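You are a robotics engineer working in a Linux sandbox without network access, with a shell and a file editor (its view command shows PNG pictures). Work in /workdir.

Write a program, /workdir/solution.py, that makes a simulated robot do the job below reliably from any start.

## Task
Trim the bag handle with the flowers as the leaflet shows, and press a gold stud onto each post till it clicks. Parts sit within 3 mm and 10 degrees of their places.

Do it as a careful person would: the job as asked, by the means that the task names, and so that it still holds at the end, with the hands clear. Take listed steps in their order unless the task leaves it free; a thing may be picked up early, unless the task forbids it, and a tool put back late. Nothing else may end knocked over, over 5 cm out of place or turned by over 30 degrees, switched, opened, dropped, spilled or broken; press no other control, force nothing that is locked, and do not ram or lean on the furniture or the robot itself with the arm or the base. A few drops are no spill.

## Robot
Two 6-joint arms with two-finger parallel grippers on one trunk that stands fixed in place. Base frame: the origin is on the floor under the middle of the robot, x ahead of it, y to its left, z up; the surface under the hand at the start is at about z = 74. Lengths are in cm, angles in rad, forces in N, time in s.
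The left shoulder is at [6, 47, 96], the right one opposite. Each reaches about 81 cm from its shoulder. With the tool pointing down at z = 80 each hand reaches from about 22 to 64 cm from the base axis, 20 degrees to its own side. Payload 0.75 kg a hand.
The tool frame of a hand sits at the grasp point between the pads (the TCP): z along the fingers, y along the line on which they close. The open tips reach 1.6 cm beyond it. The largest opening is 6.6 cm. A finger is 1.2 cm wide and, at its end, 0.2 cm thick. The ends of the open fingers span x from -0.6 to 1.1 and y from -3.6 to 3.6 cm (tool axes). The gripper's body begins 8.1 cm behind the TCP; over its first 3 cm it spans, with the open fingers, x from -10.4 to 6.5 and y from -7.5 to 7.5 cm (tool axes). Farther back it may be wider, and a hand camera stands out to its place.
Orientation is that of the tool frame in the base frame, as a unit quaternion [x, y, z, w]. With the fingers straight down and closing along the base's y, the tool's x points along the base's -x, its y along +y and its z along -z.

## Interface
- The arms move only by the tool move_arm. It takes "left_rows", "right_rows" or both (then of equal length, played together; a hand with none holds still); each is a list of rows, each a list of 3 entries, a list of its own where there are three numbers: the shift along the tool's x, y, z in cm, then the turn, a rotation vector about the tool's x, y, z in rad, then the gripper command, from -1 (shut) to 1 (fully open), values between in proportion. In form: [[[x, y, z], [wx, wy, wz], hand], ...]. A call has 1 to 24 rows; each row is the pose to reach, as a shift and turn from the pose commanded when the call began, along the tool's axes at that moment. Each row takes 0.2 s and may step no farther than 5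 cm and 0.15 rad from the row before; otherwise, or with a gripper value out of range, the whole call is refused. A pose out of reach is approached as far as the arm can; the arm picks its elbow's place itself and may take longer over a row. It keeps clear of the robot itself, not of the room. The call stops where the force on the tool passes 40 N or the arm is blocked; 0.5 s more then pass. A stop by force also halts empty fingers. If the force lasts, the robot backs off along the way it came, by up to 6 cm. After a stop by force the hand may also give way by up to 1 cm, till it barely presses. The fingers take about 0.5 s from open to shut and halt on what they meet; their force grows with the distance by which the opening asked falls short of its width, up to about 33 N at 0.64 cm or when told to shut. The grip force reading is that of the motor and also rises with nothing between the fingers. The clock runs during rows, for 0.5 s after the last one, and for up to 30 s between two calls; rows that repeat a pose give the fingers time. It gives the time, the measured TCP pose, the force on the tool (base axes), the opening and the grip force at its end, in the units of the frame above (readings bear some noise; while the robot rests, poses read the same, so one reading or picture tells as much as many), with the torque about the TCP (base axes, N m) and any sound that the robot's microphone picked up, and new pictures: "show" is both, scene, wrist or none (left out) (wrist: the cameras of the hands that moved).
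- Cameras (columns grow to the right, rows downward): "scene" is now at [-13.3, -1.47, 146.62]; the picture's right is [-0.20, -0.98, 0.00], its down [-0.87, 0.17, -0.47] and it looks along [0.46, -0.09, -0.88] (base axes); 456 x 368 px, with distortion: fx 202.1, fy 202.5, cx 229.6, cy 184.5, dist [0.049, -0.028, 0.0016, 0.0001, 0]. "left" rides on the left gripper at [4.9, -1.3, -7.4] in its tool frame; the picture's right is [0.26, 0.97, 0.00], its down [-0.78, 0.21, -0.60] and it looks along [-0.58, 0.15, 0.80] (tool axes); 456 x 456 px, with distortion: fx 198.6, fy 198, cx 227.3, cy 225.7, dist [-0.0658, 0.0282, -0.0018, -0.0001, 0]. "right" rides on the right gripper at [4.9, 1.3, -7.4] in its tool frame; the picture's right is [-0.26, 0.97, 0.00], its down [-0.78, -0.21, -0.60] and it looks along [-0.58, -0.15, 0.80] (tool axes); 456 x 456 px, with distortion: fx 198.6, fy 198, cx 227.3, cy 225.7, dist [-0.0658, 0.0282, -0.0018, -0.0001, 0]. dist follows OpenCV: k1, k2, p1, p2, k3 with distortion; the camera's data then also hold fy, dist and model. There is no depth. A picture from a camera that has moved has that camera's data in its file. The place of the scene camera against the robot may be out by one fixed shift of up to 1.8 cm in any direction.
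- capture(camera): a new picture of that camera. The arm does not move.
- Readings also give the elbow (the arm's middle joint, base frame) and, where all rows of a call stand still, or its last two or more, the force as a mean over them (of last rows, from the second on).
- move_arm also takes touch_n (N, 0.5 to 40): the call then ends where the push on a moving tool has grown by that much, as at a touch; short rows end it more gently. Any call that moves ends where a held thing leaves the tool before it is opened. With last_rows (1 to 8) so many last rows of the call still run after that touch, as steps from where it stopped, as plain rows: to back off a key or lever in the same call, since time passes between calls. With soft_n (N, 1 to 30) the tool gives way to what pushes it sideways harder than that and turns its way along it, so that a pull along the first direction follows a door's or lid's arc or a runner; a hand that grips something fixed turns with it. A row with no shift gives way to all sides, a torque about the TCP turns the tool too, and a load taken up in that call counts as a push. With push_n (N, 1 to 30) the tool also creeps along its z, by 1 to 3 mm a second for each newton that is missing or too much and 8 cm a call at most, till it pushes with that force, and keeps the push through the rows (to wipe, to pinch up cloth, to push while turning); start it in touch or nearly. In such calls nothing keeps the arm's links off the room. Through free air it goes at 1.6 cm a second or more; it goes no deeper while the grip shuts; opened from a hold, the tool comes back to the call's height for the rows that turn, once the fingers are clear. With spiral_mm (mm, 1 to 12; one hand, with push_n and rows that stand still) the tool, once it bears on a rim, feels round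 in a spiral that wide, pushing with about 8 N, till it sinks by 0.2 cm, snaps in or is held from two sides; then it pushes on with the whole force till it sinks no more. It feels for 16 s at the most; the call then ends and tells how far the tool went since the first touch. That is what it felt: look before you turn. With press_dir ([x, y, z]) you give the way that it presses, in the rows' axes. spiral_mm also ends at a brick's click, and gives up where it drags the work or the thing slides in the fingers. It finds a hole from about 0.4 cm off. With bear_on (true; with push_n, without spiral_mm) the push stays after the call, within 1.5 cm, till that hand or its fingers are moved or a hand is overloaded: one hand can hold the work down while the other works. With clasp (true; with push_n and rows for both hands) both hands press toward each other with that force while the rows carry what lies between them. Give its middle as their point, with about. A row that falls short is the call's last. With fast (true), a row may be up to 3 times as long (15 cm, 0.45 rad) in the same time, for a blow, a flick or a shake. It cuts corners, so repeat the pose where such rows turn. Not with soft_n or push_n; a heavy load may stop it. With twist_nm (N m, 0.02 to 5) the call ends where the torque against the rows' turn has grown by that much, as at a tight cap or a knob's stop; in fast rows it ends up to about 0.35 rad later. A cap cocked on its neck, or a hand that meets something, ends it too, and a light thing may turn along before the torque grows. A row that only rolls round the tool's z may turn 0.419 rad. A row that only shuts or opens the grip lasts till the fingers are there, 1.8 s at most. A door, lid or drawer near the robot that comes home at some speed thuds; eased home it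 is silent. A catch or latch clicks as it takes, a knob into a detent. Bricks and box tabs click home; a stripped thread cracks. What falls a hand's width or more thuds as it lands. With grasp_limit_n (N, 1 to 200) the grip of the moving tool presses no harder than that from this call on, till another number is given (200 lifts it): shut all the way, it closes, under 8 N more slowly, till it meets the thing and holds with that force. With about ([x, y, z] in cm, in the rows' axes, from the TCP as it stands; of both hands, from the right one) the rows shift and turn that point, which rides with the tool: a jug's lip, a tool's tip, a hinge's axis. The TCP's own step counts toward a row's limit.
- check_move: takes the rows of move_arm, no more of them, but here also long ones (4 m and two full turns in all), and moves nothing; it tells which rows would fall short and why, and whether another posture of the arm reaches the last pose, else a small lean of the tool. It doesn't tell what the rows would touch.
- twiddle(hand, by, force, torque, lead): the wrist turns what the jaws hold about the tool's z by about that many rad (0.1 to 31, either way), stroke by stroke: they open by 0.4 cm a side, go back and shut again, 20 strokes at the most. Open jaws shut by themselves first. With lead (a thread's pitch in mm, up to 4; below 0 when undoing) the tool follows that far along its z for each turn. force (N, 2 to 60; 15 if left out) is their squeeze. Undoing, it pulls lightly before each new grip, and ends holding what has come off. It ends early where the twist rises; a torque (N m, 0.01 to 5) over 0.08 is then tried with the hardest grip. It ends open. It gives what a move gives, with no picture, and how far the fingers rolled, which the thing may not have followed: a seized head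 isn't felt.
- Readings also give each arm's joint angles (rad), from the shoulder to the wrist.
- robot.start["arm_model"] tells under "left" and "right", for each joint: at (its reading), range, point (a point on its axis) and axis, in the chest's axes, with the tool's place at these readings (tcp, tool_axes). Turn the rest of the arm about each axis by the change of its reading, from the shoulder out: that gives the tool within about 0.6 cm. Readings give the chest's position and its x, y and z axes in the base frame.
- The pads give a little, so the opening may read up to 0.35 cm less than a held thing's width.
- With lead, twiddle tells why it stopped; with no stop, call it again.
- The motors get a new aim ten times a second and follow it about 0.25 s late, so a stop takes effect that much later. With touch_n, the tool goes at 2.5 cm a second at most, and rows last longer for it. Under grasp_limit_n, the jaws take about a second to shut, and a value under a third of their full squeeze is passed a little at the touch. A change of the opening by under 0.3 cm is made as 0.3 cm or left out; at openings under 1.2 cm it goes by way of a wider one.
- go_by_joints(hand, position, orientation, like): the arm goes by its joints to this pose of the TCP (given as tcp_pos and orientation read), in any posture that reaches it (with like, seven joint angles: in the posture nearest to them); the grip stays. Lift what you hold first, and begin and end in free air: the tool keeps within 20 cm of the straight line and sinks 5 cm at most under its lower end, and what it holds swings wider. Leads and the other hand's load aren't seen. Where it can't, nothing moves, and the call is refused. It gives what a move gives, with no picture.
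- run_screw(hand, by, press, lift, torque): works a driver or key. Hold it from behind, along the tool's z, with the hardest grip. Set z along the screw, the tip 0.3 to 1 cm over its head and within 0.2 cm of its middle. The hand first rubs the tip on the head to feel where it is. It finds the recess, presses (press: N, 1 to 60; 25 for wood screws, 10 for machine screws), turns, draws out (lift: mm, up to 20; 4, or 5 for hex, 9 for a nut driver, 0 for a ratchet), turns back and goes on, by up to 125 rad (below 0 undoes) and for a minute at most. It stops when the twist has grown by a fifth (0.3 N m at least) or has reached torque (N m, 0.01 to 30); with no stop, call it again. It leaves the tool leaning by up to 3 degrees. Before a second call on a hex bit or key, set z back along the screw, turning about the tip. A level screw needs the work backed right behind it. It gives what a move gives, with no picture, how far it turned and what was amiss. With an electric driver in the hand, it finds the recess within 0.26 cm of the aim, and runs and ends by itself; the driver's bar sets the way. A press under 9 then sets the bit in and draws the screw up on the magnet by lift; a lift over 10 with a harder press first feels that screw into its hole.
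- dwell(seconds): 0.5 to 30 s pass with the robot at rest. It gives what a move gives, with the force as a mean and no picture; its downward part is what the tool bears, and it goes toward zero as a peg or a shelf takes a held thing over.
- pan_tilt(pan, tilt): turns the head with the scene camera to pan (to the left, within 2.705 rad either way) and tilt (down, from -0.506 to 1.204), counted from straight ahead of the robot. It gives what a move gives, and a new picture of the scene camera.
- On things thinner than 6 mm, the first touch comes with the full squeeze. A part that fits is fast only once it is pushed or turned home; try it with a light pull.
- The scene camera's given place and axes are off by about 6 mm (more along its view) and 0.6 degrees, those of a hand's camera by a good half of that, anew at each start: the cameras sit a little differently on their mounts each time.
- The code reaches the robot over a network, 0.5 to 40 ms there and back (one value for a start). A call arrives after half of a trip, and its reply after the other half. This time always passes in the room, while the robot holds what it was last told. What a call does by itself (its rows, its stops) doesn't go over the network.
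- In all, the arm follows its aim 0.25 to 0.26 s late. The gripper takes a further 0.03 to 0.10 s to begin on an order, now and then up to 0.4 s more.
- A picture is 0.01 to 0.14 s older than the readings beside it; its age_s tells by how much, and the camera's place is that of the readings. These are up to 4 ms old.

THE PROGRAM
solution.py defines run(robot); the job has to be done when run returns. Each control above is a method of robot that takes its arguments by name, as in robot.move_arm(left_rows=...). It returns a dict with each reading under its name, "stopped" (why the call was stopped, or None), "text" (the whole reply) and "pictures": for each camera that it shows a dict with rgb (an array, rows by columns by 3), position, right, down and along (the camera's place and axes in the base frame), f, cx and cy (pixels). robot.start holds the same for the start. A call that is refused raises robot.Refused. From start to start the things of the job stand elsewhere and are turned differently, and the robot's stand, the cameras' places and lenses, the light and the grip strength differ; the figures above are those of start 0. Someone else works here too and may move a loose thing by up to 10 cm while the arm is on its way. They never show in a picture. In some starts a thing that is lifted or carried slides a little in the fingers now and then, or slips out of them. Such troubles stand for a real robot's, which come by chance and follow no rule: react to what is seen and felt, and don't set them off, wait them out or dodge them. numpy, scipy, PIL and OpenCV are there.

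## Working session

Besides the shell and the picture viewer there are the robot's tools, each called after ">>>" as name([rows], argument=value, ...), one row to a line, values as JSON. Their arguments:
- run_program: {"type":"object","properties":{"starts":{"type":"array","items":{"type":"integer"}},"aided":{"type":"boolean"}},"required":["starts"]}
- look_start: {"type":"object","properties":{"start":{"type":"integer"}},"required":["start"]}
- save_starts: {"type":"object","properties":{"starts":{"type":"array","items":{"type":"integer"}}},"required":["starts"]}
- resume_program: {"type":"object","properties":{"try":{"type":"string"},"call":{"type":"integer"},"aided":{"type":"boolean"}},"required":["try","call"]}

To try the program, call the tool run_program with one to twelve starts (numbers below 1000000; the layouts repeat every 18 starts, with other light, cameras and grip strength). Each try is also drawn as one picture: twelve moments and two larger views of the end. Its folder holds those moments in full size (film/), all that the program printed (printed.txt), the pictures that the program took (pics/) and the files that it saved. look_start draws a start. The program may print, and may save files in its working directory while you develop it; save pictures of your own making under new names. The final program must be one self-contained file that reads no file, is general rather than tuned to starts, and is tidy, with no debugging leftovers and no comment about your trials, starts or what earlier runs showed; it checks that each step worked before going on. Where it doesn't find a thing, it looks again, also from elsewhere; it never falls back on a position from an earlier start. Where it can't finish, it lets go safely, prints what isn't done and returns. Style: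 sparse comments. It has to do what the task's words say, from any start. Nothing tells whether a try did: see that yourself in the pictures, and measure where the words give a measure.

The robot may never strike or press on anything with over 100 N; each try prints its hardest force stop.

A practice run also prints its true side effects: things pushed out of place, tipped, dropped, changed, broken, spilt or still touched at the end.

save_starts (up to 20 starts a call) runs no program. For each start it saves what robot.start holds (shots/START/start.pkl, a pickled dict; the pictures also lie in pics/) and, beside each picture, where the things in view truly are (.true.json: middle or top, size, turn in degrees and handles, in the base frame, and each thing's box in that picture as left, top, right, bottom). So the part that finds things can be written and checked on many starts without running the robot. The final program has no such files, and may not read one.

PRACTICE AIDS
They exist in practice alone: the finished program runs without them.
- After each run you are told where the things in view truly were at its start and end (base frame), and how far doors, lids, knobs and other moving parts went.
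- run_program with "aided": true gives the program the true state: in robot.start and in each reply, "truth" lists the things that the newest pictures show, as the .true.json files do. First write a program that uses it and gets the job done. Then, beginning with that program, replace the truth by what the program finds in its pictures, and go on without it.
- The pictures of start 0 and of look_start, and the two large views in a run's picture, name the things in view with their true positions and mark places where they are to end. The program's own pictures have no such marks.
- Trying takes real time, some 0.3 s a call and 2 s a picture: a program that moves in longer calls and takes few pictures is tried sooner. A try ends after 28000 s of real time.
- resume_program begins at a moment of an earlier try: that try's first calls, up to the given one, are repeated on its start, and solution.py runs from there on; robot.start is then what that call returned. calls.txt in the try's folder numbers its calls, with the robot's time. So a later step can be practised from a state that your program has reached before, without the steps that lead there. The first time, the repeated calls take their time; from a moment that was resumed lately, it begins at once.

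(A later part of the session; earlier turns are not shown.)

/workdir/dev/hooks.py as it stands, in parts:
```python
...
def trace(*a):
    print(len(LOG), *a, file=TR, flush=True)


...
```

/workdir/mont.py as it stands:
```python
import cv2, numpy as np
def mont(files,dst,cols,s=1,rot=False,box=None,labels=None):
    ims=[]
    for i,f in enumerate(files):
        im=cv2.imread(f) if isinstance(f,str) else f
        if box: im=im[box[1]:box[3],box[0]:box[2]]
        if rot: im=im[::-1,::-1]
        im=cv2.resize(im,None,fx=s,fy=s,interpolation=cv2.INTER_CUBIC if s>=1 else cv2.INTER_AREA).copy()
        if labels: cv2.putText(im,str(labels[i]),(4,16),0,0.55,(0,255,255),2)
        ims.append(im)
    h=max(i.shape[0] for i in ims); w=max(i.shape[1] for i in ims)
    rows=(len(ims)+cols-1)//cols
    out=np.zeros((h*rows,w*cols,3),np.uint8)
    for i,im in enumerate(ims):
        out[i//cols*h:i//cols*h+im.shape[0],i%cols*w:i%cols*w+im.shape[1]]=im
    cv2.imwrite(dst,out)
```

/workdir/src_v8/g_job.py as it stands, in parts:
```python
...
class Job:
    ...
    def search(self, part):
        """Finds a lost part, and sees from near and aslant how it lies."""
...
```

```bash
cd /workdir && cat src/d_arm.py src/e_find.py; ls runs | tail -30
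```

```text
# ---------------------------------------------------------------- arms

JOINTS = [0, 1, 3, 4, 5, 6]
STIFFNESS = 100 * np.array([300, 300, 300, 150, 150, 150.0])
FLANGE = np.array([[0, 0, 1], [0, 1, 0], [-1, 0, 0.0]])
TOOL_DOWN = frame(axes=np.diag([-1.0, 1.0, -1.0]))
CRUISE = 81.5


class Snag(Exception):
    """A step went wrong and may be tried again."""


class Trouble(Exception):
    """The job cannot go on."""


def leaning(tilt):
    """A tool that points down, leans toward +x by the tilt and closes along y."""
    return frame(axes=rot([0, -tilt, 0])) @ TOOL_DOWN


def blend(start, goal, share):
    spin = rotvec(start[:3, :3].T @ goal[:3, :3])
    return frame(start[:3, 3] + share * (goal - start)[:3, 3], start[:3, :3] @ rot(share * spin))


class Arm:
    def __init__(self, robot, side):
        self.robot, self.side = robot, side
        model = robot.start['arm_model'][side]
        points = np.array(model['point'])[JOINTS]
        chest = frame(robot.start['chest position'], np.array(robot.start['chest axes']).T)
        self.base = chest @ frame(points[1])
        self.links = norm(np.diff([points[1], points[2], points[4], model['tcp']], axis=0))
        self.outward = np.sign(points[1, 1])
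        self.signs = np.array([-self.outward, 1, 1, -self.outward, 1, -self.outward])
        self.grip, self.trim = 1.0, np.zeros(6)
        self.clicked = False
        self.note(robot.start)
        offset = (self.angles - np.array(model['at'])[JOINTS]) * (0, 1, 1, 0, 1, 0)
        self.limits = np.array(model['range'])[JOINTS].T + offset
        self.lead = np.mean(self.slack(self.pose), axis=0)
        self.table = table_colour(robot.start['pictures'][side]['rgb'].astype(float))
        self.mount = np.eye(4)
        view = self.view()
        fingers = Piece(finger_edges)
        fit = Fit(view, self.pose, [0.35, 0.3, 0.45] + [0.005] * 3, [fingers], [24, 16, 10, 6, 4, 3, 2, 2])
        self.mount = inv(view.pose) @ self.pose @ inv(fit.pose)

    def forward(self, angles):
        upper = Rotation.from_euler('ZY', angles[:2]).as_matrix()
        fore = upper @ rot([0, angles[2], 0])
        hand = fore @ Rotation.from_euler('XYX', angles[3:]).as_matrix()
        return self.base @ frame(self.links @ [upper[:, 0], fore[:, 0], hand[:, 0]], hand @ FLANGE)

    def postures(self, poses):
        """Joint angles for an array of tool poses; the elbow is straight where they are out of reach."""
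        upper, fore, hand = self.links
        local = inv(self.base) @ poses
        wrist = local[:, :3, 3] - hand * local[:, :3, 2]
        bend = np.arccos(np.clip((norm(wrist) ** 2 - upper ** 2 - fore ** 2) / (2 * upper * fore), -1, 1))
        pan = np.arctan2(wrist[:, 1], wrist[:, 0])
        dip = -np.arcsin(wrist[:, 2] / norm(wrist)) - np.arctan2(fore * np.sin(bend), upper + fore * np.cos(bend))
        forearm = Rotation.from_euler('ZY', np.stack([pan, dip + bend], 1))
        turns = (forearm.inv() * Rotation.from_matrix(local[:, :3, :3] @ FLANGE.T)).as_euler('XYX')
        return np.column_stack([pan, dip, bend, turns])

    def solve(self, pose, near):
        angles = self.postures(pose[None])[0]
        if near[4] < 0 if abs(near[4]) > 0.2 else abs(wrap(angles[3] - near[3])) > np.pi / 2:
            angles[3:] = wrap(angles[3:] * (1, -1, 1) + (np.pi, 0, np.pi))
        return angles

    def note(self, reply):
        self.reply = reply
        self.pose = frame(reply[self.side + '_tcp_pos'], Rotation.from_quat(reply[self.side + '_orientation']).as_matrix())
        self.clicked |= any(sound in reply.get('text', '').partition('heard')[2] for sound in ('snap', 'click'))
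        self.opening = reply[self.side + '_opening']
        self.angles = self.solve(self.pose, np.array(reply[self.side + '_joint angles'])[JOINTS] * self.signs)

    def view(self):
        picture = (self.reply.get('pictures') or {}).get(self.side)
        if picture is None:
            picture = self.robot.capture(camera=self.side)['pictures'][self.side]
        view = View(picture, self.table)
        view.pose, view.arm = view.pose @ self.mount, self
        return view

    def send(self, commands, grip=None, **options):
        """Plays commanded joint angles as rows."""
        self.grip = self.grip if grip is None else grip
        origin = inv(self.forward(self.angles + self.lead))
        rows = [untwist(origin @ self.forward(command)).tolist() for command in commands]
        rows = [[row[:3], row[3:], float(self.grip)] for row in rows]
        try:
            self.note(self.robot.move_arm(**{self.side + '_rows': rows}, **options))
        except self.robot.Refused as refusal:
            self.resync()
            raise Snag(str(refusal))
        self.lead = commands[-1] - self.angles
        if self.reply['stopped'] or 'out of reach' in self.reply['text']:
            self.resync()
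            raise Snag('the %s arm was stopped' % self.side)

    def slack(self, pose):
        """The least and the most by which the commands lead the joints, from weight and friction."""
        lever = norm((pose - self.base)[:2, 3])
        sag = np.array([0, 8 - 0.52 * lever, -6.5, 0, 0, 0]) / 1000 + self.trim
        stick = np.array([2.7, 0.28 * lever - 3, 5, 2.5, 3, 1]) / 1000
        return sag - stick, sag + stick

    def route(self, start, goal, shift):
        """Poses along a straight line that turn the way the joints would."""
        first, last = self.postures(np.array([start, goal]))
        axes = Rotation.from_matrix([self.forward(angles)[:3, :3] for angles in np.linspace(first, last, 13)])
        turn = 12 * (axes[:-1].inv() * axes[1:]).magnitude().max()
        count = int(max(norm((goal - start)[:3, 3]) / shift, turn / 0.09)) + 1
        return [frame(start[:3, 3] + share * (goal - start)[:3, 3], self.forward(first + share * (last - first))[:3, :3])
                for share in np.arange(1, count) / count] + [goal]

    def reaches(self, pose):
        angles = self.postures(pose[None])[0]
        return angles[2] > 0.12 and np.all(angles > self.limits[0]) and np.all(angles < self.limits[1])

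    def move(self, *goals, opening=None, shift=2.5, free=True, **options):
        """Goes along straight lines through the goals, easing out and leading each joint by its slack."""
        poses = [self.pose]
        for goal in goals:
            if not self.reaches(goal):
                raise Snag('a pose is out of reach')
            poses += self.route(poses[-1], goal, shift)
        poses[-1:] = [blend(poses[-2], poses[-1], share) for share in (0.55, 0.85, 0.97, 1.0)]
        angles, lead, commands = self.angles, self.lead, []
        for pose in poses[1:]:
            after = self.solve(pose, angles)
            lead = np.clip(lead + np.clip(10 * (after - angles), -0.025, 0.025), *self.slack(pose))
            angles = after
            commands.append(angles + lead)
        grip = None if opening is None else 2 * opening / OPEN - 1
        while commands:
            now, commands = commands[:24], commands[24:]
            self.send(now, grip, **({**options, 'show': 'none'} if commands else options))
        if free and norm((self.pose - poses[-1])[:3, 3]) < 2:
            self.trim = np.clip(self.trim + 0.4 * (angles - self.angles), -0.02, 0.02)

    def resync(self):
        """Makes the commanded pose a known one again."""
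        command = self.angles + np.mean(self.slack(self.pose), axis=0)
        goal = self.forward(command)
        try:
            self.note(self.robot.go_by_joints(hand=self.side, position=goal[:3, 3].tolist(),
                                              orientation=Rotation.from_matrix(goal[:3, :3]).as_quat().tolist(),
                                              like=list(self.reply[self.side + '_joint angles'])))
            self.lead = command - self.angles
        except self.robot.Refused:
            self.lead = np.zeros(6)

    def fingers(self, opening, **options):
        self.send([self.angles + self.lead] * 3, 2 * opening / OPEN - 1, **options)

    def rise(self):
        if self.pose[2, 3] < CRUISE - 0.5:
            self.move(raised(self.pose, CRUISE - self.pose[2, 3]), shift=1.2, free=False)

    def park(self):
        rest = frame((30, 38 * self.outward, 104)) @ TOOL_DOWN
        if norm((self.pose - rest)[:3, 3]) > 3:
            self.rise()
            self.move(rest, opening=OPEN)

    def press(self, contact, force):
        """Goes to a pose, pushes straight down there with the force and eases off."""
        angles = self.solve(contact, self.angles)
        slopes = [(self.forward(angles + NUDGE * e) - contact)[2, 3] / NUDGE for e in np.eye(6)]
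        loaded = -force * np.array(slopes) / STIFFNESS
        start, rest = self.angles + self.lead, angles + self.lead
        self.send([(start + rest) / 2, rest] + [rest + share * loaded for share in (0.25, 0.55, 0.85, 1, 1, 0.6, 0.2, 0)])


# ---------------------------------------------------------------- finding things

TABLE, PEG, STRAP = 74.0, 75.4, 75.35
SEAT = {'large': 0.0, 'small': 0.3, 'stud': 0.8}
CELL = 0.2
GRID = np.stack(np.meshgrid(np.arange(15, 85, CELL), np.arange(-55, 65, CELL), [0.0], indexing='ij'), -1)[:, :, 0]


def seen_at(view, points):
    return view.project(apply(inv(view.pose), points))


def from_above(view, height):
    """The picture laid onto a level plane; black where it doesn't show that plane."""
    points = apply(inv(view.pose), GRID + height * UP)
    return view.sample(view.project(points)) * (points[..., 2:] > 0.45 * norm(points)[..., None])


def disc(outer, inner=-1.0):
    span = CELL * np.arange(-int(outer / CELL), int(outer / CELL) + 1)
    radius = np.hypot(span, span[:, None])
    mask = (radius <= outer) & (radius > inner)
    return (mask / mask.sum()).astype(np.float32)


def around(values, kernel):
    return cv2.filter2D(values.astype(np.float32), -1, kernel)


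def local_median(tones, size):
    return cv2.medianBlur(np.clip(100 * tones + 200, 0, 255).astype(np.uint8), size) / 100 - 2


def peaks(score, least, apart):
    score, found = score.copy(), []
    while score.max() > least and len(found) < 16:
        at = np.unravel_index(score.argmax(), score.shape)
        found.append((float(score[at]), GRID[at]))
        score[norm(GRID - GRID[at]) < apart] = 0
    return found


def find_handle(view):
    """The handle's pose from the long brown jig and the red tab at one end of it."""
    rgb = from_above(view, STRAP - 0.5)
    red, blue, _, light = view.tones(rgb)
    for vivid in (1.0, 0.8, 0.65, 1.2, 0.5):
        brown = ((red > 0.22 * vivid) & (red - blue > 0.6 * vivid) & (light > -1.6)).astype(np.uint8)
        brown = cv2.morphologyEx(cv2.morphologyEx(brown, cv2.MORPH_CLOSE, np.ones((7, 7))), cv2.MORPH_OPEN, np.ones((23, 23)))
        count, labels = cv2.connectedComponents(brown)
        for k in range(1, count):
            corners = cv2.boxPoints(cv2.minAreaRect(GRID[labels == k][:, :2].astype(np.float32)))
            width, length = sorted(np.diff(corners[:3], axis=0), key=norm)
            if abs(norm(length) - 2 * JIG_END) < 4 and abs(norm(width) - 2 * JIG_SIDE) < 4:
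                poses = [level(np.r_[corners.mean(0), STRAP], np.arctan2(*way[::-1])) for way in (length, -length)]
                tab = np.linspace((15.5, 0, 0), (18, 0, 0), 10)
                return max(poses, key=lambda pose: view.tones(view.sample(seen_at(view, apply(pose, tab))))[0].mean())
    return None


def find_back(view, handle):
    """For each column of the grid, the x at which the free table ends behind the jig."""
    taken = view.like('table', from_above(view, TABLE)) < 0.3
    jig = apply(inv(handle), GRID)
    taken &= (GRID[..., 0] > handle[0, 3]) & ((abs(jig[..., 0]) > JIG_END + 1.5) | (abs(jig[..., 1]) > JIG_SIDE + 0.8))
    taken = cv2.morphologyEx(taken.astype(np.uint8), cv2.MORPH_OPEN, np.ones((25, 15)))
    return np.where(taken.any(0), GRID[taken.argmax(0), 0, 0], GRID[-1, 0, 0])


def find_spots(view):
    """Clear places on the table, away from its front edge, those with most room first."""
    rgb = from_above(view, TABLE)
    clear = cv2.medianBlur(((view.like('table', rgb) > 0.5) & (view.tones(rgb)[2] > -0.35)).astype(np.uint8), 3)
    front = np.argmax(clear[:, abs(GRID[0, :, 1]) < 25].mean(1) > 0.6)
    clear[:front + int(2.5 / CELL)] = 0
    room = CELL * cv2.distanceTransform(np.pad(clear, 1), cv2.DIST_L2, 5)[1:-1, 1:-1]
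    score = np.minimum(room, 5.5) - norm(GRID - (42, 4, 0)) / 12
    return [frame(p + TABLE * UP) for _, p in peaks(score * (room > 3.5), 0.5, 6.5)]


def is_clear(view, spot, part):
    """Whether the table is bare round a spot, as far as the fingers and the part they hold let it be seen."""
    pixels = seen_at(view, spot + np.vstack([ring(r, 0.5, 36) for r in np.arange(0.4, part.form.radius + 1.5, 0.4)]))
    hull = cv2.convexHull(seen_at(view, apply(part.pose, part.form.shape.reshape(-1, 3))).astype(np.float32))
    shown = view.inside(pixels) & [cv2.pointPolygonTest(hull, tuple(pixel), True) < (-25 if part.lost else -6) for pixel in pixels]
    rgb = view.sample(pixels)
    return np.sum(shown & (view.like('table', rgb) < 0.2) & (view.like('black', rgb) < 0.1)) < 5


def find_flowers(view, radius, colour, foot):
    """Scores and places of patches of the colour that are as large as the flower."""
    like = view.like(colour, from_above(view, foot + 0.45))
    score = around(like, disc(0.8 * radius)) - around(like, disc(radius + 1.0, radius + 0.3))
    return [(s, p + foot * UP) for s, p in peaks(score, 0.25, 3)]


def find_studs(view, handle, foot, on_wood):
    """Scores and places of small golden spots on the table and, if asked, of glinting deep yellow ones on wood."""
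    rgb = from_above(view, foot + 0.7)
    red, blue, _, light = view.tones(rgb)
    beside = (abs(apply(inv(handle), GRID))[..., :2] - (JIG_END, JIG_SIDE)).max(-1)
    lit = ramp(light, -1.8, -1.3)
    gold = lit * ramp(red - blue, -0.05, 0.35) * ramp(blue, -0.08, -0.22) * ramp(red, 0.6, 0.4) * (beside > (0 if on_wood else 1))
    table = around(view.like('table', rgb), disc(1.9, 1.2))
    score = (around(gold, disc(0.6)) - around(gold, disc(1.9, 1.2))) * ramp(table, 0.3, 0.6)
    if on_wood:
        ground, jig = local_median(blue, 21), (beside < 1) & (lit > 0.5) & (blue < -0.3) & (abs(red - 0.4) < 0.3)
        ground[beside < 1] = np.median(blue[jig]) if jig.any() else 0
        deeper = lit * ramp(red, 0.8, 0.6) * ramp(ground - blue, 0.1, 0.35)
        glint = around(ramp(light - local_median(light, 9), 0.1, 0.4) * ramp(blue, 0.05, -0.15), disc(0.7))
        score = np.maximum(score, 0.5 * (around(deeper, disc(0.7)) - around(deeper, disc(1.9, 1.2))) * ramp(glint, 0, 0.1))
    return [(s, p + foot * UP) for s, p in peaks(score, 0.15, 1.7)]


def with_petal(view, form, colour, pose):
    """The pose turned about its own axis to where the flower shows a petal."""
    rise = 0.65 * np.array([0.7, 0.8, 0.9, 1.0])
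    rims = np.array([ring(z / 0.65 * form.radius, z if form in (LARGE, SMALL) else form.height - z, 120) for z in rise])
    like = view.like(colour, view.sample(seen_at(view, apply(pose, rims)))).sum(0)
    return pose @ level((0, 0, 0), np.angle(like @ np.exp(2j * np.pi * form.count * np.arange(120) / 120)) / form.count)


def fit_part(view, form, colour, guess, sigma, reaches):
    piece = Piece(silhouette(form.shape, colour))
    fit = Fit(view, guess, sigma, [piece], reaches)
    fit.form, fit.share, fit.match = form, piece.share, piece.match
    return fit


def fit_loose(view, form, colour, pose, slant):
    """Fits a part near a pose; a flower's turn is looked for, and it may slant by so much more."""
    if colour == 'gold':
        return fit_part(view, form, colour, pose, [0.7, 0.7, 0.7, 1e-4, 1e-4, 0.03 if form is STUD_LYING else 1e-4], (10, 6, 4, 3, 2, 2))
    return fit_part(view, form, colour, with_petal(view, form, colour, pose), [1, 1, 1, slant, slant, 0.15], (8, 8, 6, 4, 3, 2, 2))


def fits_fallen(view, kind, colour, point):
    """Fits for all the ways in which a part may lie."""
    fits = []
    for form in FORMS[kind]:
        stances = turns_of(16) if form is STUD_LYING else [np.eye(4)]
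        fits += [fit_loose(view, form, colour, frame(point) @ stance, 0.1) for stance in stances]
        for way in ring(0.45, 0, 6) if kind != 'stud' else ():
            fits.append(fit_loose(view, form, colour, frame(point, rot(way)), 0.2))
    return fits


def is_swung(fit, colour, tool):
    """Whether a held flower is hardly seen where it was, or far better when swung about the closing line."""
    if not 0.12 < fit.share < 0.33:
        return fit.share <= 0.12
    start, pivot = fit.view.pose @ fit.guess, frame(0.5 * UP)
    swings = [start @ pivot @ frame(axes=rot(angle * tool[:3, 1])) @ inv(pivot) for angle in (-0.45, -0.25, 0.25, 0.45)]
    return max(fit_part(fit.view, fit.form, colour, pose, [0.15] * 3 + [0.08] * 3, (8, 6, 4, 3, 2, 2)).share for pose in swings) > 1.5 * fit.share


def is_sound(fit):
    """Whether a fit is good and at a likely height; a stud also has to glint."""
    if not TABLE - 1.5 < fit.place[2, 3] < PEG + 2.5:
        return False
    if fit.form not in FORMS['stud']:
        return fit.share > 0.5
    inside = apply(fit.place, np.vstack([ring(radius, 0.75, 12) for radius in (0.1, 0.3, 0.5)]))
    return fit.match > 0.5 and fit.view.tones(fit.view.sample(seen_at(fit.view, inside)))[3].std() > 0.04


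def shows_stud(view, post):
    """Whether a gold dome stands over a post and mottles the plain heart of the small flower."""
    eye = apply(inv(post), view.pose[:3, 3])
    heart = np.vstack([ring(radius, 0.55, 36)[np.r_[5:13, 24:32]] for radius in (0.5, 0.6, 0.7)])
    heart = view.sample(seen_at(view, apply(post @ level((0, 0, 0), np.arctan2(-eye[1], -eye[0])), heart)))
    dome = view.sample(seen_at(view, apply(post, np.vstack([ring(0.2, 2.25, 12), ring(0.5, 2.1, 12)]))))
    plain = np.median(heart, axis=0)
    return np.percentile(norm(heart - plain), 60) > 0.07 * norm(plain) and view.like('gold', dome).mean() > 0.7


def fit_handle(view, guess, index, stacks, sigma, reaches):
    """Fits jig, stitches, posts and the flowers on them; the guess and the result are the foot of one post."""
    back = inv(post_pose(index))
    pieces = [Piece(jig_edges, back, (0.1, 0.1, 0.02, 0.002, 0.001, 0.004)), Piece(stitches, back)]
    for k, stack in enumerate(stacks):
        if not stack:
            pieces.append(Piece(bare_post, back @ post_pose(k)))
        for part in stack[:2]:
            pieces.append(Piece(silhouette(part.form.shape, part.colour), back @ post_pose(k) @ level(SEAT[part.kind] * UP, part.turn),
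                                (0.04, 0.04, 0.04, 0.03, 0.03, 0.08)))
    return Fit(view, guess, sigma, pieces, reaches)
033_start110
033_start111
033_start112
033_start113
033_start114
033_start115
033_start116
033_start117
033_start118
033_start119
034_start109
034_start111
034_start119
035_start109
035_start111
035_start119
036_start119
037_start109
038_start109
039_start119
040_start119
041_start109
042_start109
042_start111
042_start119
042_start209
042_start210
042_start211
042_start212
042_start213
```

```bash
cd /workdir && cat src/f_plan.py; sed -n 236,285p src/g_job.py; cat dev/hooks.py; cat replay.py; cat tr.sh
```

```text
# ---------------------------------------------------------------- choosing arm and grip

PAD = np.array([(1.45, 0, -0.55), (0.96, 0, 1.6), (-0.06, 0, 1.6), (-0.55, 0, -0.55)])
BODY = np.array([(x, y, -8.1) for x, half in ((-10.4, 4), (-3, 7.5), (3, 7.5), (6.5, 3)) for y in (-half, 0, half)])
LEAFLET_LEAN = 0.45
TRUNK_X = 24.6
LOW_TILTS, HIGH_TILTS = (-0.45, -0.3, -0.15, 0.0, 0.1, 0.2, 0.3, 0.4, 0.5), (0.56, 0.62, 0.68, 0.74, 0.8, 0.86)
TILTS = LOW_TILTS + HIGH_TILTS


def holding(tilts, low, high, places=(np.eye(4),)):
    """Tool poses with the lowest tip at one height and the middle of the pads over a place at another."""
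    tools = []
    for tilt in tilts:
        pad = apply(leaning(tilt), PAD)
        lift = low - pad[:, 2].min()
        pad[:, 2] += lift
        cuts = [a[0] + (b[0] - a[0]) * (high - a[2]) / (b[2] - a[2])
                for a, b in zip(pad, pad[1:]) if (a[2] - high) * (b[2] - high) < 0]
        tools += [place @ frame((-np.mean(cuts), 0, lift)) @ leaning(tilt) for place in places]
    return tools


def tipped(form, tool, roll):
    """A held part's pose over a spot when the hand has rolled about its closing line and come down as far as it may."""
    turn = frame(axes=rot(-roll * tool[:3, 1]))
    points = np.vstack([apply(turn, form.shape.reshape(-1, 3)), apply(turn @ tool, PAD), apply(turn @ tool, BODY) - 1.3 * UP])
    return frame(-apply(turn, form.height / 2 * UP) * (1, 1, 0) - (points[:, 2].min() - 0.3) * UP) @ turn


class Holds:
    """Tool poses on a part, the width that they meet, the opening to come with, and the roll that turns the part over."""

    def __init__(self, form, width, opening, tools, roll=0.0):
        self.form, self.width, self.opening, self.tools = form, width, opening, np.array(tools)
        self.play = 0.2 if form in FORMS['stud'] else 1.0 if form is SMALL_OVER else 0.6
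        self.tilts = -np.arcsin(self.tools[:, 2, 0])
        self.rolls = -roll * np.sign(self.tilts)
        self.tips = np.array([tipped(form, tool, turn) if roll else np.eye(4) for tool, turn in zip(self.tools, self.rolls)])


# A large flower is held in two notches; a small one by a notch and a petal or, from far aslant, by two petals.
# Upside down, a small one is held by its hub, with a corner of each pad in a notch.
NOTCH = [level((0, 0, 0), k * np.pi / 10) for k in (-1, 1, 9, 11)]
PETALS = [level((0.42, 0, 0), turn) for turn in (0, np.pi)]
HUB = [level((-0.1, 0, 0), turn) for turn in (0, np.pi)]
HOLDS = {holds.form: holds for holds in (
    Holds(LARGE, 4.52, 6.0, holding(TILTS, 0.15, 0.55)),
    Holds(SMALL, 3.14, 4.7, holding(LOW_TILTS, 0.15, 0.5, NOTCH[:2]) + holding(HIGH_TILTS, 0.1, 0.5, PETALS)),
    Holds(STUD, 1.36, 3.0, holding(TILTS, 0.35, 0.5)),
    Holds(LARGE_OVER, 4.52, 6.0, holding(LOW_TILTS, 0.0, 0.3)),
    Holds(SMALL_OVER, 2.55, 4.7, holding((0.3, 0.4, 0.5), 0.2, 0.6, HUB[:1]) + holding((-0.3, -0.45), 0.2, 0.6, HUB[1:])),
    Holds(STUD_OVER, 1.36, 3.0, holding(TILTS, 0.5, 0.9)),
    Holds(STUD_LYING, 1.36, 3.0, holding(TILTS, 0.25, 0.75, turns_of(2))))}
FLIPS = {holds.form: holds for holds in (
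    Holds(LARGE_OVER, 4.52, 6.0, holding([-0.45], 0.0, 0.3), 1.75),
    Holds(SMALL_OVER, 2.55, 4.7, holding([-0.45], 0.2, 0.6, HUB[1:]), 1.75),
    Holds(STUD_OVER, 1.36, 3.0, holding([-0.5, 0.8], 0.5, 0.9), 1.3),
    Holds(STUD_LYING, 1.36, 3.0, holding([-0.55], 0.25, 0.75) + holding([0.8], 0.25, 0.75, turns_of(2)[1:]), 1.4))}
ON_TOP = Holds(SMALL, 3.14, 4.2, holding(LOW_TILTS, 0.38, 0.55, NOTCH[:2]) + holding(HIGH_TILTS, 0.34, 0.55, PETALS))


def riding(poses, points):
    return np.einsum('...ij,kj->...ki', poses[..., :3, :3], points) + poses[..., None, :3, 3]


def worst(*terms):
    """A soft maximum."""
    return sum(np.maximum(term, 0) ** 6 for term in terms) ** (1 / 6)


class Room:
    """What the hands have to keep clear of."""

    def __init__(self, handle, back):
        self.handle, self.back = handle, back

    def strain(self, arm, poses, reserve=0.0):
        """How awkward each tool pose is; from 1 on it is not to be used."""
        joints = []
        for lift in (0, 5):
            angles = arm.postures(raised(poses, lift).reshape(-1, 4, 4))
            spare = np.minimum(angles - arm.limits[0], arm.limits[1] - angles).min(1) - reserve
            joints.append([(0.9 - angles[:, 2]) / 0.65, (0.25 - spare) / 0.25, abs(angles[:, 3]) / 1.7,
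                           (0.75 - angles[:, 4]) / 0.5, abs(angles[:, 5]) / 2.3])
        body = riding(poses, BODY)
        foot = np.interp(body[..., 1], GRID[0, :, 1], self.back)
        leaflet = foot + LEAFLET_LEAN * (body[..., 2] - TABLE) - body[..., 0]
        trunk = riding(poses, [(0, 0, -8)])[..., 0, :]
        trunk = trunk[..., 0] + 0.3 * np.maximum(trunk[..., 2] - 88, 0) - TRUNK_X
        terms = [*np.max(joints, axis=0).reshape((-1,) + trunk.shape), (5 - leaflet.min(-1)) / 3.5, (5 - trunk) / 4.3,
                 (TABLE + 5 - body[..., 2].min(-1)) / 4]
        return worst(*terms) + 3 * np.maximum(np.max(terms, axis=0) - 1, 0)

    def gaps(self, points, others):
        x, y, z = np.moveaxis(apply(inv(self.handle), points), -1, 0)
        gaps = [np.maximum(abs(x) - JIG_END, np.maximum(abs(y) - side, z - top))
                for side, top in ((JIG_SIDE, JIG_TOP), (STRAP_SIDE, -0.2))]
        gaps += [np.maximum(norm((points - part.pose[:3, 3])[..., :2]) - part.form.radius,
                            points[..., 2] - part.pose[2, 3] - part.form.height) for part in others]
        return np.min(gaps, axis=(0, -1))

    def crowding(self, poses, opening, others, floor=0.0):
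        """How near the open fingertips and the gripper's body come to other things; from 0.9 on they touch."""
        tips = riding(poses, [(x, side * (opening / 2 + y), z) for side in (-1, 1)
                              for x, y, z in ((-0.06, 0.1, 1.6), (0.96, 0.1, 1.6), (-0.3, 0.4, 0.5), (1.2, 0.4, 0.5))])
        gaps = np.minimum(self.gaps(tips, others), tips[..., 2].min(-1) - floor + 0.4) / 0.5
        gaps = np.minimum(gaps, self.gaps(riding(poses, BODY), others) / 1.2)
        return 0.9 - np.maximum(gaps, 0) + 0.15 * np.maximum(-gaps, 0)


class Grip:
    """The easiest way for a hand to take a part from a pose to one of the goals, unlike the grips that failed."""

    def __init__(self, room, arm, holds, start, goals, others=(), failed=()):
        tools = (start @ holds.form.turns)[:, None] @ holds.tools
        floor = apply(start, holds.form.shape)[..., 2].min()
        take = worst(room.strain(arm, tools), room.crowding(tools, holds.opening, others, floor))
        for tool in failed:
            take += 0.25 * ramp(abs(tools[..., :3, 1] @ tool[:3, 1]), 0.9, 0.97)
        ends = goals[:, None] @ holds.tips @ holds.tools
        put = room.strain(arm, ends)
        if goals[0, 2, 3] == TABLE:
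            put = worst(put, room.crowding(ends, holds.opening, others))
        if holds.rolls.any():
            put = worst(put, room.strain(arm, raised(goals[:, None] @ holds.tools, 4)))
        strains = worst(take.min(0), put.min(0)) + 0.1 * abs(holds.tilts - 0.3)
        best = strains.argmin()
        turn = holds.form.turns[take[:, best].argmin()]
        self.arm, self.holds, self.strain, self.roll = arm, holds, strains[best], holds.rolls[best]
        self.tool, self.goal = turn @ holds.tools[best], goals[put[:, best].argmin()] @ inv(turn)
        self.part = self.origin = self.taken = self.seat = self.spot = None
        self.tries = 0

    def setting(self):
        """The tool's pose over a spot that sets the held part down."""
        return tipped(self.part.form, self.tool, self.roll) @ self.tool if self.roll else self.tool


def easiest(grips):
    return min(grips, key=lambda grip: grip.strain)
        raise Trouble('%s was not found' % part)

    # ---- choosing

    def holds(self, part):
        on_top = part.form is SMALL and any(part.is_near(other, 2.5) for other in self.flowers[:5])
        return ON_TOP if on_top else HOLDS[part.form]

    def clear_spots(self, others):
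        return [spot for spot in self.spots if all(norm((other.pose - spot)[:2, 3]) > other.form.radius + 4 for other in others)]

    def onward(self, part, start, index, arms, others=(), failed=()):
        """The easiest grip that takes a part straight to its post or, if it lies wrong, turns it over."""
        grips = []
        for arm in arms:
            if part.form in FLIPS:
                spots = sorted(self.clear_spots(self.others(part)),
                               key=lambda spot: norm((spot - start)[:2, 3]) + 25 * (norm(spot[:2, 3]) < ROLLING_ROOM))
                grips += [Grip(self.room, arm, FLIPS[part.form], start, spot @ turns_of(24), others, failed) for spot in spots[:4]]
            else:
                seat = raised(self.posts[arm][index], SEAT[part.kind])
                holds = self.holds(part) if start is part.pose else HOLDS[part.form]
                grips.append(Grip(self.room, arm, holds, start, seat @ part.form.turns, others, failed))
                grips[-1].seat = inv(seat) @ grips[-1].goal
        if not grips:
            raise Trouble('there is no room to turn %s over' % part)
        return easiest(grips)

    def choose(self, part, index, arms):
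        """A grip that gets the part on or, where that is too awkward, to a clear spot on the way."""
        others = self.others(part)
        best = self.onward(part, part.pose, index, arms, others, part.failed)
        least = best.strain - 0.12
        for spot in self.clear_spots(others)[:6] if best.strain > 0.8 else ():
            for goals in spot @ (turns_of(8)[:, None] if part.form is STUD_LYING else turns_of(24)[None]):
                for arm in arms:
                    first = Grip(self.room, arm, self.holds(part), part.pose, goals, others, part.failed)
                    if first.strain < least:
                        strain = worst(first.strain, self.onward(part, first.goal, index, self.arms).strain)
                        if strain < least:
                            best, least = first, strain - 0.05
        return best

    # ---- handling

    def home_in(self, arm, goal, aim, heights, tolerance):
        """Comes down over a goal that is measured anew in each picture; it does not bear down on what it meets."""
        for step, height in enumerate(heights + heights[-1:] * 3):
            last, trim = step >= len(heights) - 1, arm.trim
            arm.move(raised(goal, height), show='wrist')


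# DEV
import pickle as _pickle, traceback as _tb, time as _time
np.set_printoptions(precision=2, suppress=True, linewidth=200)
LOG, FITS, TR, STATE = [], [], open('trace.txt', 'w'), {}
DEG = np.array([1, 1, 1, 57.3, 57.3, 57.3])


def trace(*a):
    print(len(LOG), *a, file=TR, flush=True)


class Spy:
    def __init__(self, robot):
        self._r = robot
        self.start, self.Refused = robot.start, robot.Refused
        self.truth = robot.start.get('truth')
        STATE['spy'] = self

    def __getattr__(self, name):
        def call(**kw):
            try:
                r = getattr(self._r, name)(**kw)
            except self.Refused as e:
                LOG.append((name, kw, {}))
                trace('REFUSED', name, e)
                raise
            slim = dict(r)
            slim['pictures'] = {k: {a: b for a, b in p.items() if a != 'rgb'} for k, p in (r.get('pictures') or {}).items()}
            LOG.append((name, kw, slim))
            if r.get('truth'):
                self.truth = r['truth']
            odd = [l for l in r.get('text', '').split('\n') if l.startswith('heard') or 'short' in l]
            if odd or r.get('stopped'):
                self.stop = (r.get('stopped') or odd[0])[:62]
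                trace('!!', name, r.get('stopped'), [l[:200] for l in odd])
            return r
        return call


def nearest(name, p):
    t = [x for x in STATE['spy'].truth or [] if x['name'] == name]
    if not t:
        return ''
    x = min(t, key=lambda x: norm(np.array(x['centre'][:2]) - p[:2]))
    return 'T(%.1f %.1f %.1f y%d t%d)' % (*x['centre'][:2], x['foot_top_z'][0], x['yaw'], x['tilt'])


FN = {v: k for k, v in list(globals().items()) if isinstance(v, Form)}
NAMES = {f: n for k, n in (('large', 'large flower'), ('small', 'small flower'), ('stud', 'press stud')) for f in FORMS[k]}
_fit_part, _fit_handle, _fits_fallen = fit_part, fit_handle, fits_fallen


def fits_fallen(*a):
    STATE['quiet'] = True
    fits = _fits_fallen(*a)
    STATE['quiet'] = False
    best = [max([f for f in fits if f.form is form], key=lambda f: f.match) for form in FORMS[a[1]]]
    trace('  fallen', a[3], *['%s %.2f t%d y%d z%.1f |' % (FN[f.form], f.match, np.degrees(np.arccos(min(f.place[2, 2], 1))), np.degrees(yaw_of(f.place)), f.place[2, 3]) for f in best], nearest(NAMES[best[0].form], a[3]))
    return fits


def fit_part(view, form, colour, guess, sigma, reaches):
    f = _fit_part(view, form, colour, guess, sigma, reaches)
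    if not STATE.get('quiet'):
        FITS.append((len(LOG), 'part', view.pose, (FN[form], colour, guess, sigma, reaches), f.place))
        trace('  part', FN[form], colour, 'sh %.2f' % f.share, f.place[:3, 3], 'd', untwist(inv(guess) @ f.place) * DEG, nearest(NAMES[form], f.place[:3, 3]))
    return f


def fit_handle(view, guess, index, stacks, sigma, reaches):
    f = _fit_handle(view, guess, index, stacks, sigma, reaches)
    FITS.append((len(LOG), 'handle', view.pose, (guess, index, [[(p.kind, p.colour, p.turn) for p in s] for s in stacks], sigma, reaches), f.place))
    job = STATE['job']
    rel = untwist(inv(f.place) @ job.grip.arm.pose @ inv(job.grip.tool) @ inv(job.grip.seat)) * DEG if job.grip and job.grip.seat is not None else ''
    trace('  hndl', index, [p.hits for p in f.pieces], f.place[:3, 3], 'd', untwist(inv(guess) @ f.place) * DEG, 'rel', rel)
    return f


def _wrap(name):
    inner = getattr(Job, name)

    def outer(self, *a, **k):
        STATE['job'] = self
        if name in ('mount', 'take', 'search', 'lay_down', 'thread', 'recover', 'press', 'study_handle', 'straighten', 'is_put_right'):
            trace(name.upper(), *[x for x in a if isinstance(x, (Part, int))])
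        if name == 'straighten':
            print(len(LOG), 'straighten', a[0].kind, a[1], '%.0f' % np.degrees(a[0].turn))
        try:
            r = inner(self, *a, **k)
        except Snag as e:
            if not hasattr(e, 'told'):
                e.told = 1
                trace('SNAG', e)
                if STATE.get('last') != (len(LOG), str(e)) and STATE.setdefault('n', 0) < 10:
                    STATE['n'] += 1
                    print(len(LOG), 'snag', e, STATE['spy'].stop[-34:] if 'stopped' in str(e) else '')
                STATE['last'] = (len(LOG), str(e))
            raise
        if name == 'choose':
            trace('  choose', r.arm.side, 'tilt %.2f' % np.arcsin(-r.tool[2, 0]), 'strain %.2f' % r.strain, 'flip' if r.roll else 'relay' if r.seat is None else '', r.goal[:3, 3])
        if name == 'take':
            trace('  opening', self.grip.arm.opening)
        if name == 'search':
            STATE['f'] = STATE.get('f', 0) + 1
            if STATE['f'] < 10:
              print(len(LOG), 'found', FN[a[0].form], nearest(NAMES[a[0].form], a[0].pose[:3, 3]))
            trace('found', FN[a[0].form], a[0].pose[:3, 3], 'y%d' % np.degrees(yaw_of(a[0].pose)))
        if name == 'is_on_post':
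            trace(name, r, '%.1f' % np.degrees(a[1].turn))
            if not r and STATE.get('miss') != (a[1], a[2]):
                print(len(LOG), 'not on post', a[2], a[1].kind)
            STATE['miss'] = None if r else (a[1], a[2])
        if name == 'press' and not a[0].clicked:
            print(len(LOG), 'no click', a[1], a[2])
        return r
    setattr(Job, name, outer)


for _n in 'mount take search lay_down thread recover press is_on_post study_handle choose survey straighten is_put_right watch'.split():
    _wrap(_n)
_is_clear = is_clear


def is_clear(*a):
    r = _is_clear(*a)
    trace('  clear', r, a[1])
    return r


_run = run


def run(robot):
    spy = Spy(robot)
    try:
        _run(spy)
    except Exception:
        print(_tb.format_exc()[-900:])
    finally:
        try:
            verdict(spy)
        except Exception as e:
            print('no verdict', e)
        print('seated', sum(len(s) for s in STATE['job'].stacks), 'calls', len(LOG), 'cpu %.0f' % _time.process_time())
        _pickle.dump((robot.start, LOG, FITS), open('log.pkl', 'wb'))


def verdict(spy):
    seen = {}
    for _, _, r in LOG[-60:]:
        for t in r.get('truth') or []:
            if t['name'] in NAMES.values():
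                seen[t['name'][0], round((t['centre'][1] - STATE['job'].room.handle[1, 3]) / 5.6), round((t['centre'][0] - STATE['job'].room.handle[0, 3]) / 4)] = t
    out = []
    for n, per in (('l', 60), ('s', 72), ('p', 0)):
        ts = [seen.get((n, k, 0)) for k in (2, 1, 0, -1, -2)]
        out.append(' '.join('?' if t is None else '%d' % wrap(t['yaw'] + 90, per) + '!' * (t['tilt'] > 6) if per else '%.1f' % (t['centre'][2] - 76) for t in ts))
    print('END', ' | '.join(out))
from lib import *
from PIL import Image
class Fake:
    def __init__(s,st): s.start=st
class Run:
    def __init__(s,run):
        s.dir=f'/workdir/runs/{run}'
        s.st,s.L,s.F=pickle.load(open(s.dir+'/log.pkl','rb'))
        s.A={k:Arm(Fake(s.st),k) for k in ('left','right')}
        files=sorted(f for f in glob.glob(s.dir+'/pics/*.png') if not f.split('/')[-1].startswith('000_'))
        s.files={}; k=0
        for i,(n,kw,r) in enumerate(s.L):
            for cam in r.get('pictures') or {}:
                while k<len(files) and cam not in files[k]: k+=1
                if k<len(files): s.files[i+1]=(cam,files[k]); k+=1
    def rgb(s,i): return np.array(Image.open(s.files[i][1]).convert('RGB'))
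    def view(s,i):
        cam=s.files[i][0]; p=dict(s.L[i-1][2]['pictures'][cam]); p['rgb']=s.rgb(i)
        if cam=='scene': return View(p,table_colour(p['rgb'].astype(float)))
        v=View(p,s.A[cam].table); v.pose=v.pose@s.A[cam].mount
        return v
    def fits(s,i,kind=None): return [f for f in s.F if f[0]==i and kind in (None,f[1])]
    def truth(s,i): return s.L[i-1][2].get('truth') or []
def overlay(fit,s=3):
    good=[];bad=[]
    for p in fit.pieces:
        pts,n,fo,w=p.measure(fit.view,fit.pose@p.pose,2); px=fit.pixels(fit.pose@p.pose,pts)
        ok=(w>.1)&(abs(fo)<1); good.append(px[ok]); bad.append(px[~ok])
    return draw(fit.view,[np.vstack(good),np.vstack(bad)],s=s)
DEG=np.array([1,1,1,57.3,57.3,57.3])
#!/bin/bash
awk -v a=$2 -v b=$3 '$1>=a && $1<=b' /workdir/runs/$1/trace.txt | sed 's/  */ /g; s/\[ /[/g; s/ \]/]/g' | cut -c1-${4:-175}
```

```bash
cd /workdir && grep -n -B1 "is_on_post False" runs/042_start211/trace.txt | sed 's/  */ /g' | cut -c1-190 | head -40; cat t_on2.py | head -50; cat lib.py | head -30
```

```text
424-207 part SMALL red sh 0.96 [49.38 12.68 75.16] d [ 0.07 0.21 -0.42 -1.58 0.24 -0.41] T(49.4 11.9 75.7 y-91 t0)
425:207 is_on_post False -1.3
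--
432-208 part SMALL red sh 0.98 [49.25 12.29 75.31] d [ 0.19 0.06 -0.4 -0. 1.18 0.18] T(49.4 11.9 75.7 y-91 t0)
433:208 is_on_post False -1.3
--
440-209 part SMALL red sh 0.94 [49.33 12.87 75.22] d [-0.02 0.19 -0.38 -1.77 -0.93 -0.78] T(49.4 11.9 75.7 y-91 t0)
441:209 is_on_post False -1.3
--
446-210 part SMALL red sh 0.97 [49.36 12.7 75.22] d [ 0.07 0.19 -0.38 -1.09 0.27 -0.25] T(49.4 11.9 75.7 y-91 t0)
447:210 is_on_post False 0.0
--
451-211 part SMALL red sh 0.95 [49.24 12.3 75.26] d [ 0.21 0.06 -0.46 -0.24 1.57 -0.06] T(49.4 11.9 75.7 y-91 t0)
452:211 is_on_post False 0.0
--
474-228 part SMALL red sh 0.97 [49.41 12.56 75.19] d [ 0.14 0.16 -0.39 -0.51 0.45 0.24] T(49.4 11.8 75.7 y-86 t0)
475:228 is_on_post False 0.0
--
479-229 part SMALL red sh 0.96 [49.25 12.17 75.37] d [ 0.24 0.01 -0.38 -0.56 1.3 -0.15] T(49.4 11.8 75.7 y-86 t0)
480:229 is_on_post False 0.0
--
539-250 part SMALL red sh 0.97 [49.51 12.81 75.24] d [ 0.1 0.24 -0.36 -1.8 0.3 -0.26] T(49.5 12.0 75.7 y-86 t0)
540:250 is_on_post False 0.0
--
544-251 part SMALL red sh 0.96 [49.39 12.45 75.34] d [ 0.2 0.1 -0.38 -0.66 1.68 -0.39] T(49.5 12.0 75.7 y-86 t0)
545:251 is_on_post False 0.0
--
604-272 part SMALL red sh 0.98 [49.37 12.84 75.26] d [ 0.03 0.2 -0.37 -0.88 0.57 0.2 ] T(49.4 12.1 75.7 y-101 t0)
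605:272 is_on_post False 0.0
--
609-273 part SMALL red sh 0.97 [49.26 12.44 75.27] d [ 0.18 0.09 -0.45 -0.43 1.97 0.36] T(49.4 12.1 75.7 y-101 t0)
610:273 is_on_post False 0.0
--
720-322 part SMALL red sh 0.99 [49.65 12.62 75.41] d [ 0.05 0.22 -0.32 0.29 0.07 -0.39] T(49.6 12.0 75.7 y-88 t0)
721:322 is_on_post False 17.7
--
759-348 part SMALL red sh 0.96 [49.48 12.74 75.41] d [ 0.07 0.17 -0.32 0.18 0.05 -0.21] T(49.4 12.1 75.7 y-88 t0)
760:348 is_on_post False 19.2
--
996-469 part SMALL red sh 0.75 [49.5 12.75 75.27] d [ 0.06 0.2 -0.34 -1.59 1.37 0.28] T(49.6 11.9 75.7 y-80 t0)
from lib import *
D=pickle.load(open('onset.pkl','rb')); A=pickle.load(open('onA.pkl','rb'))
def mk(d):
    v=View.__new__(View); v.__dict__.update(d[4]); v.rgb=d[5].astype(np.float32); return v
ims=[]
for k,l,sg,n in ((1,0,-1,9),(1,1,1,7),(3,1,1,2),(2,0,-1,3),(4,0,-1,3)):
    ix=[i for i in np.argsort(sg*A[:,2]) if A[i,0]==k and A[i,1]==l][:n]
    for i in ix:
        v=mk(D[i]); p=seen_at(v,D[i][6][:3,3]+UP).astype(int)
        im=cv2.resize(np.pad(D[i][5],((36,36),(36,36),(0,0)))[p[1]:p[1]+72,p[0]:p[0]+72][::-1,::-1,::-1],None,fx=2,fy=2,interpolation=cv2.INTER_CUBIC)
        cv2.putText(im,'%.2f'%A[i,2],(2,12),0,.45,(255,255,255),1); ims.append(im)
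cv2.imwrite('v/a.png',np.vstack([np.hstack(ims[k:k+8]) for k in (0,8,16)]))
import glob, pickle, json
for _f in sorted(glob.glob('/workdir/src/*.py')): exec(compile(open(_f).read(),_f,'exec'))
from mont import mont
np.set_printoptions(precision=3,suppress=True,linewidth=170)
def draw(view,pts,s=5,pad=14,cols=None):
    pts=[np.atleast_2d(p) for p in pts]; a=np.vstack(pts); a=a[view.inside(a)]
    lo=np.maximum(a.min(0)-pad,0).astype(int); hi=np.minimum(a.max(0)+pad,view.size-1).astype(int)
    im=cv2.resize(np.clip(view.rgb[lo[1]:hi[1],lo[0]:hi[0],::-1]*1.2,0,255).astype(np.uint8),None,fx=s,fy=s,interpolation=cv2.INTER_CUBIC)
    for P,c in zip(pts,cols or [(0,255,0),(0,0,255),(255,255,0),(255,0,255)]):
        for p in P: cv2.circle(im,tuple(((p-lo+.5)*s*16-8).astype(int)),20,c,-1,cv2.LINE_AA,4)
    return im[::-1,::-1].copy()
```

```bash
cd /workdir && sed -n 280,312p src/g_job.py; ls runs | awk -F_ '{print $1}' | uniq -c | tail -25 | tr '\n' ' '
```

```text
    def home_in(self, arm, goal, aim, heights, tolerance):
        """Comes down over a goal that is measured anew in each picture; it does not bear down on what it meets."""
        for step, height in enumerate(heights + heights[-1:] * 3):
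            last, trim = step >= len(heights) - 1, arm.trim
            arm.move(raised(goal, height), show='wrist')
            short = arm.pose[2, 3] - goal[2, 3] - height
            if short > 0.2 and (last or height < 1):
                arm.trim = trim
            if step and short > 0.5:
                raise Snag('something is in the way')
            goal = aim(arm.view(), step == 0)
            miss = (arm.pose - raised(goal, height))[:3, 3]
            if last and norm(miss[:2]) < tolerance and abs(miss[2]) < 0.15:
                break
        if short > 0.2:
            arm.move(raised(arm.pose, 0.1), free=False)

    def approach(self, part, index):
        """Brings the best hand near enough to see a part and its neighbours; gives the grip for it."""
        if part.lost or part.pose is None:
            self.search(part)
        grip = self.choose(part, index, self.arms)
        arm, before = grip.arm, Thing(part.form, part.pose)
        stands = np.array([raised(part.pose @ grip.tool @ frame((0, 0, -back)), up) for back, up in ((10, 0), (6, 4), (4, 7))])
        self.use(arm)
        arm.rise()
        part.failed.append(part.pose @ grip.tool)
        arm.move(stands[np.argmin(self.room.strain(arm, stands) + (0, 0.15, 0.3))], opening=OPEN, show='wrist')
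        part.failed.pop()
        view = arm.view()
        if not self.sight(view, part, 14) or not part.is_near(before, 3):
            part.lost = True
      2 018       6 019       2 020       6 021       6 022       4 023       6 024       6 025       9 026       6 027      12 028       1 029       1 030       1 031       2 032      12 033       3 034       3 035       1 036       1 037       1 038       1 039       1 040       1 041       8 042 
```

```bash
cd /workdir && cat > t_on3.py <<'E'
import glob,re,numpy as np,collections
R=[]
for f in sorted(glob.glob('runs/0[234]*/trace.txt')):
    L=open(f).read().split('\n')
    for a,b in zip(L,L[1:]):
        if ' is_on_post ' in b and ' part ' in a:
            m=re.search(r'part (\w+) (\w+) sh ([\d.]+) \[(.*?)\] d \[(.*?)\] T\((\S+) (\S+) (\S+) y(\S+) t(\d+)\)',a)
            if not m or m[1]=='STUD': continue
            p=np.array(m[4].split(),float); d=np.array(m[5].split(),float)
            R.append((f.split('/')[1],int(a.split()[0]),m[1],m[2],float(m[3]),np.hypot(*d[:2]),d[2],np.hypot(*d[3:5]),'True' in b,float(m[8]),int(m[10]),np.hypot(p[0]-float(m[6]),p[1]-float(m[7]))))
print(len(R))
for kind,z0 in (('LARGE',75.4),('SMALL',75.7)):
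    for col in sorted({r[3] for r in R if r[2]==kind}):
        G=[r for r in R if r[2]==kind and r[3]==col and abs(r[9]-z0)<0.15 and r[10]<5 and r[11]<1.6 and r[4]>.35]
        a=np.array([r[4:8] for r in G])
        print(kind,col,len(G),'sh',np.percentile(a[:,0],[0,2,50]).round(2),'lat',np.percentile(a[:,1],[50,98,100]).round(2),'dz',np.percentile(a[:,2],[0,2,50,98,100]).round(2),'tilt',np.percentile(a[:,3],[50,98,100]).round(1))
print('others / rejected')
seen=collections.Counter()
for r in R:
    z0=75.4 if r[2]=='LARGE' else 75.7
    ok=abs(r[9]-z0)<0.15 and r[10]<5 and r[11]<1.6
    if (ok!=r[8] or not ok and r[4]>.3) and seen[r[0],r[2],r[3]]<2:
        seen[r[0],r[2],r[3]]+=1
        print(r[0],r[1],r[2],r[3],'sh %.2f lat %.2f dz %.2f tilt %.0f'%r[4:8],r[8],'Tz',r[9],'t',r[10],'off %.1f'%r[11])
E
python t_on3.py | cut -c1-150
```

```text
2466
LARGE blue 300 sh [0.45 0.55 0.78] lat [0.05 0.17 0.21] dz [-0.13 -0.11 -0.05  0.04  0.15] tilt [0.5 1.2 1.9]
LARGE pink 299 sh [0.69 0.76 0.86] lat [0.06 0.15 0.17] dz [-0.17 -0.14 -0.08 -0.02  0.03] tilt [0.5 1.2 1.4]
LARGE purple 260 sh [0.45 0.56 0.75] lat [0.1  0.17 0.21] dz [-0.17 -0.14 -0.08 -0.01  0.01] tilt [0.6 1.6 2.1]
LARGE white 282 sh [0.45 0.6  0.84] lat [0.07 0.15 0.21] dz [-0.13 -0.12 -0.06  0.03  0.05] tilt [0.5 1.7 2.3]
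LARGE yellow 245 sh [0.52 0.59 0.82] lat [0.05 0.15 0.23] dz [-0.17 -0.13 -0.05  0.04  0.07] tilt [0.5 1.2 1.8]
SMALL blue 183 sh [0.57 0.66 0.88] lat [0.12 0.21 0.22] dz [-0.19 -0.17 -0.07  0.02  0.04] tilt [0.8 2.  2.3]
SMALL pink 185 sh [0.59 0.65 0.87] lat [0.16 0.23 0.24] dz [-0.17 -0.15 -0.04  0.05  0.07] tilt [0.8 2.  2.5]
SMALL red 221 sh [0.49 0.6  0.84] lat [0.16 0.24 0.3 ] dz [-0.46 -0.41 -0.12 -0.02  0.  ] tilt [0.6 2.2 2.9]
SMALL white 189 sh [0.72 0.73 0.95] lat [0.1  0.17 0.23] dz [-0.14 -0.11 -0.01  0.06  0.08] tilt [0.6 1.3 1.6]
SMALL yellow 189 sh [0.59 0.69 0.93] lat [0.12 0.18 0.2 ] dz [-0.21 -0.13 -0.05  0.01  0.02] tilt [0.6 1.8 2. ]
others / rejected
024_start7 655 LARGE blue sh 0.80 lat 0.05 dz -0.05 tilt 0 True Tz 75.3 t 6 off 0.8
024_start7 655 SMALL yellow sh 0.83 lat 0.17 dz -0.04 tilt 0 True Tz 75.7 t 6 off 0.7
024_start7 656 LARGE pink sh 0.77 lat 0.07 dz -0.08 tilt 1 True Tz 75.3 t 6 off 0.7
024_start7 656 SMALL white sh 0.93 lat 0.10 dz 0.03 tilt 2 True Tz 75.7 t 6 off 0.7
026_start32 200 SMALL red sh 0.12 lat 0.04 dz -0.02 tilt 1 False Tz 75.7 t 0 off 0.2
042_start111 425 SMALL blue sh 0.69 lat 0.08 dz 0.00 tilt 1 True Tz 75.7 t 0 off 1.7
042_start211 207 SMALL red sh 0.96 lat 0.22 dz -0.42 tilt 2 False Tz 75.7 t 0 off 0.8
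042_start211 208 SMALL red sh 0.98 lat 0.20 dz -0.40 tilt 1 False Tz 75.7 t 0 off 0.4
```

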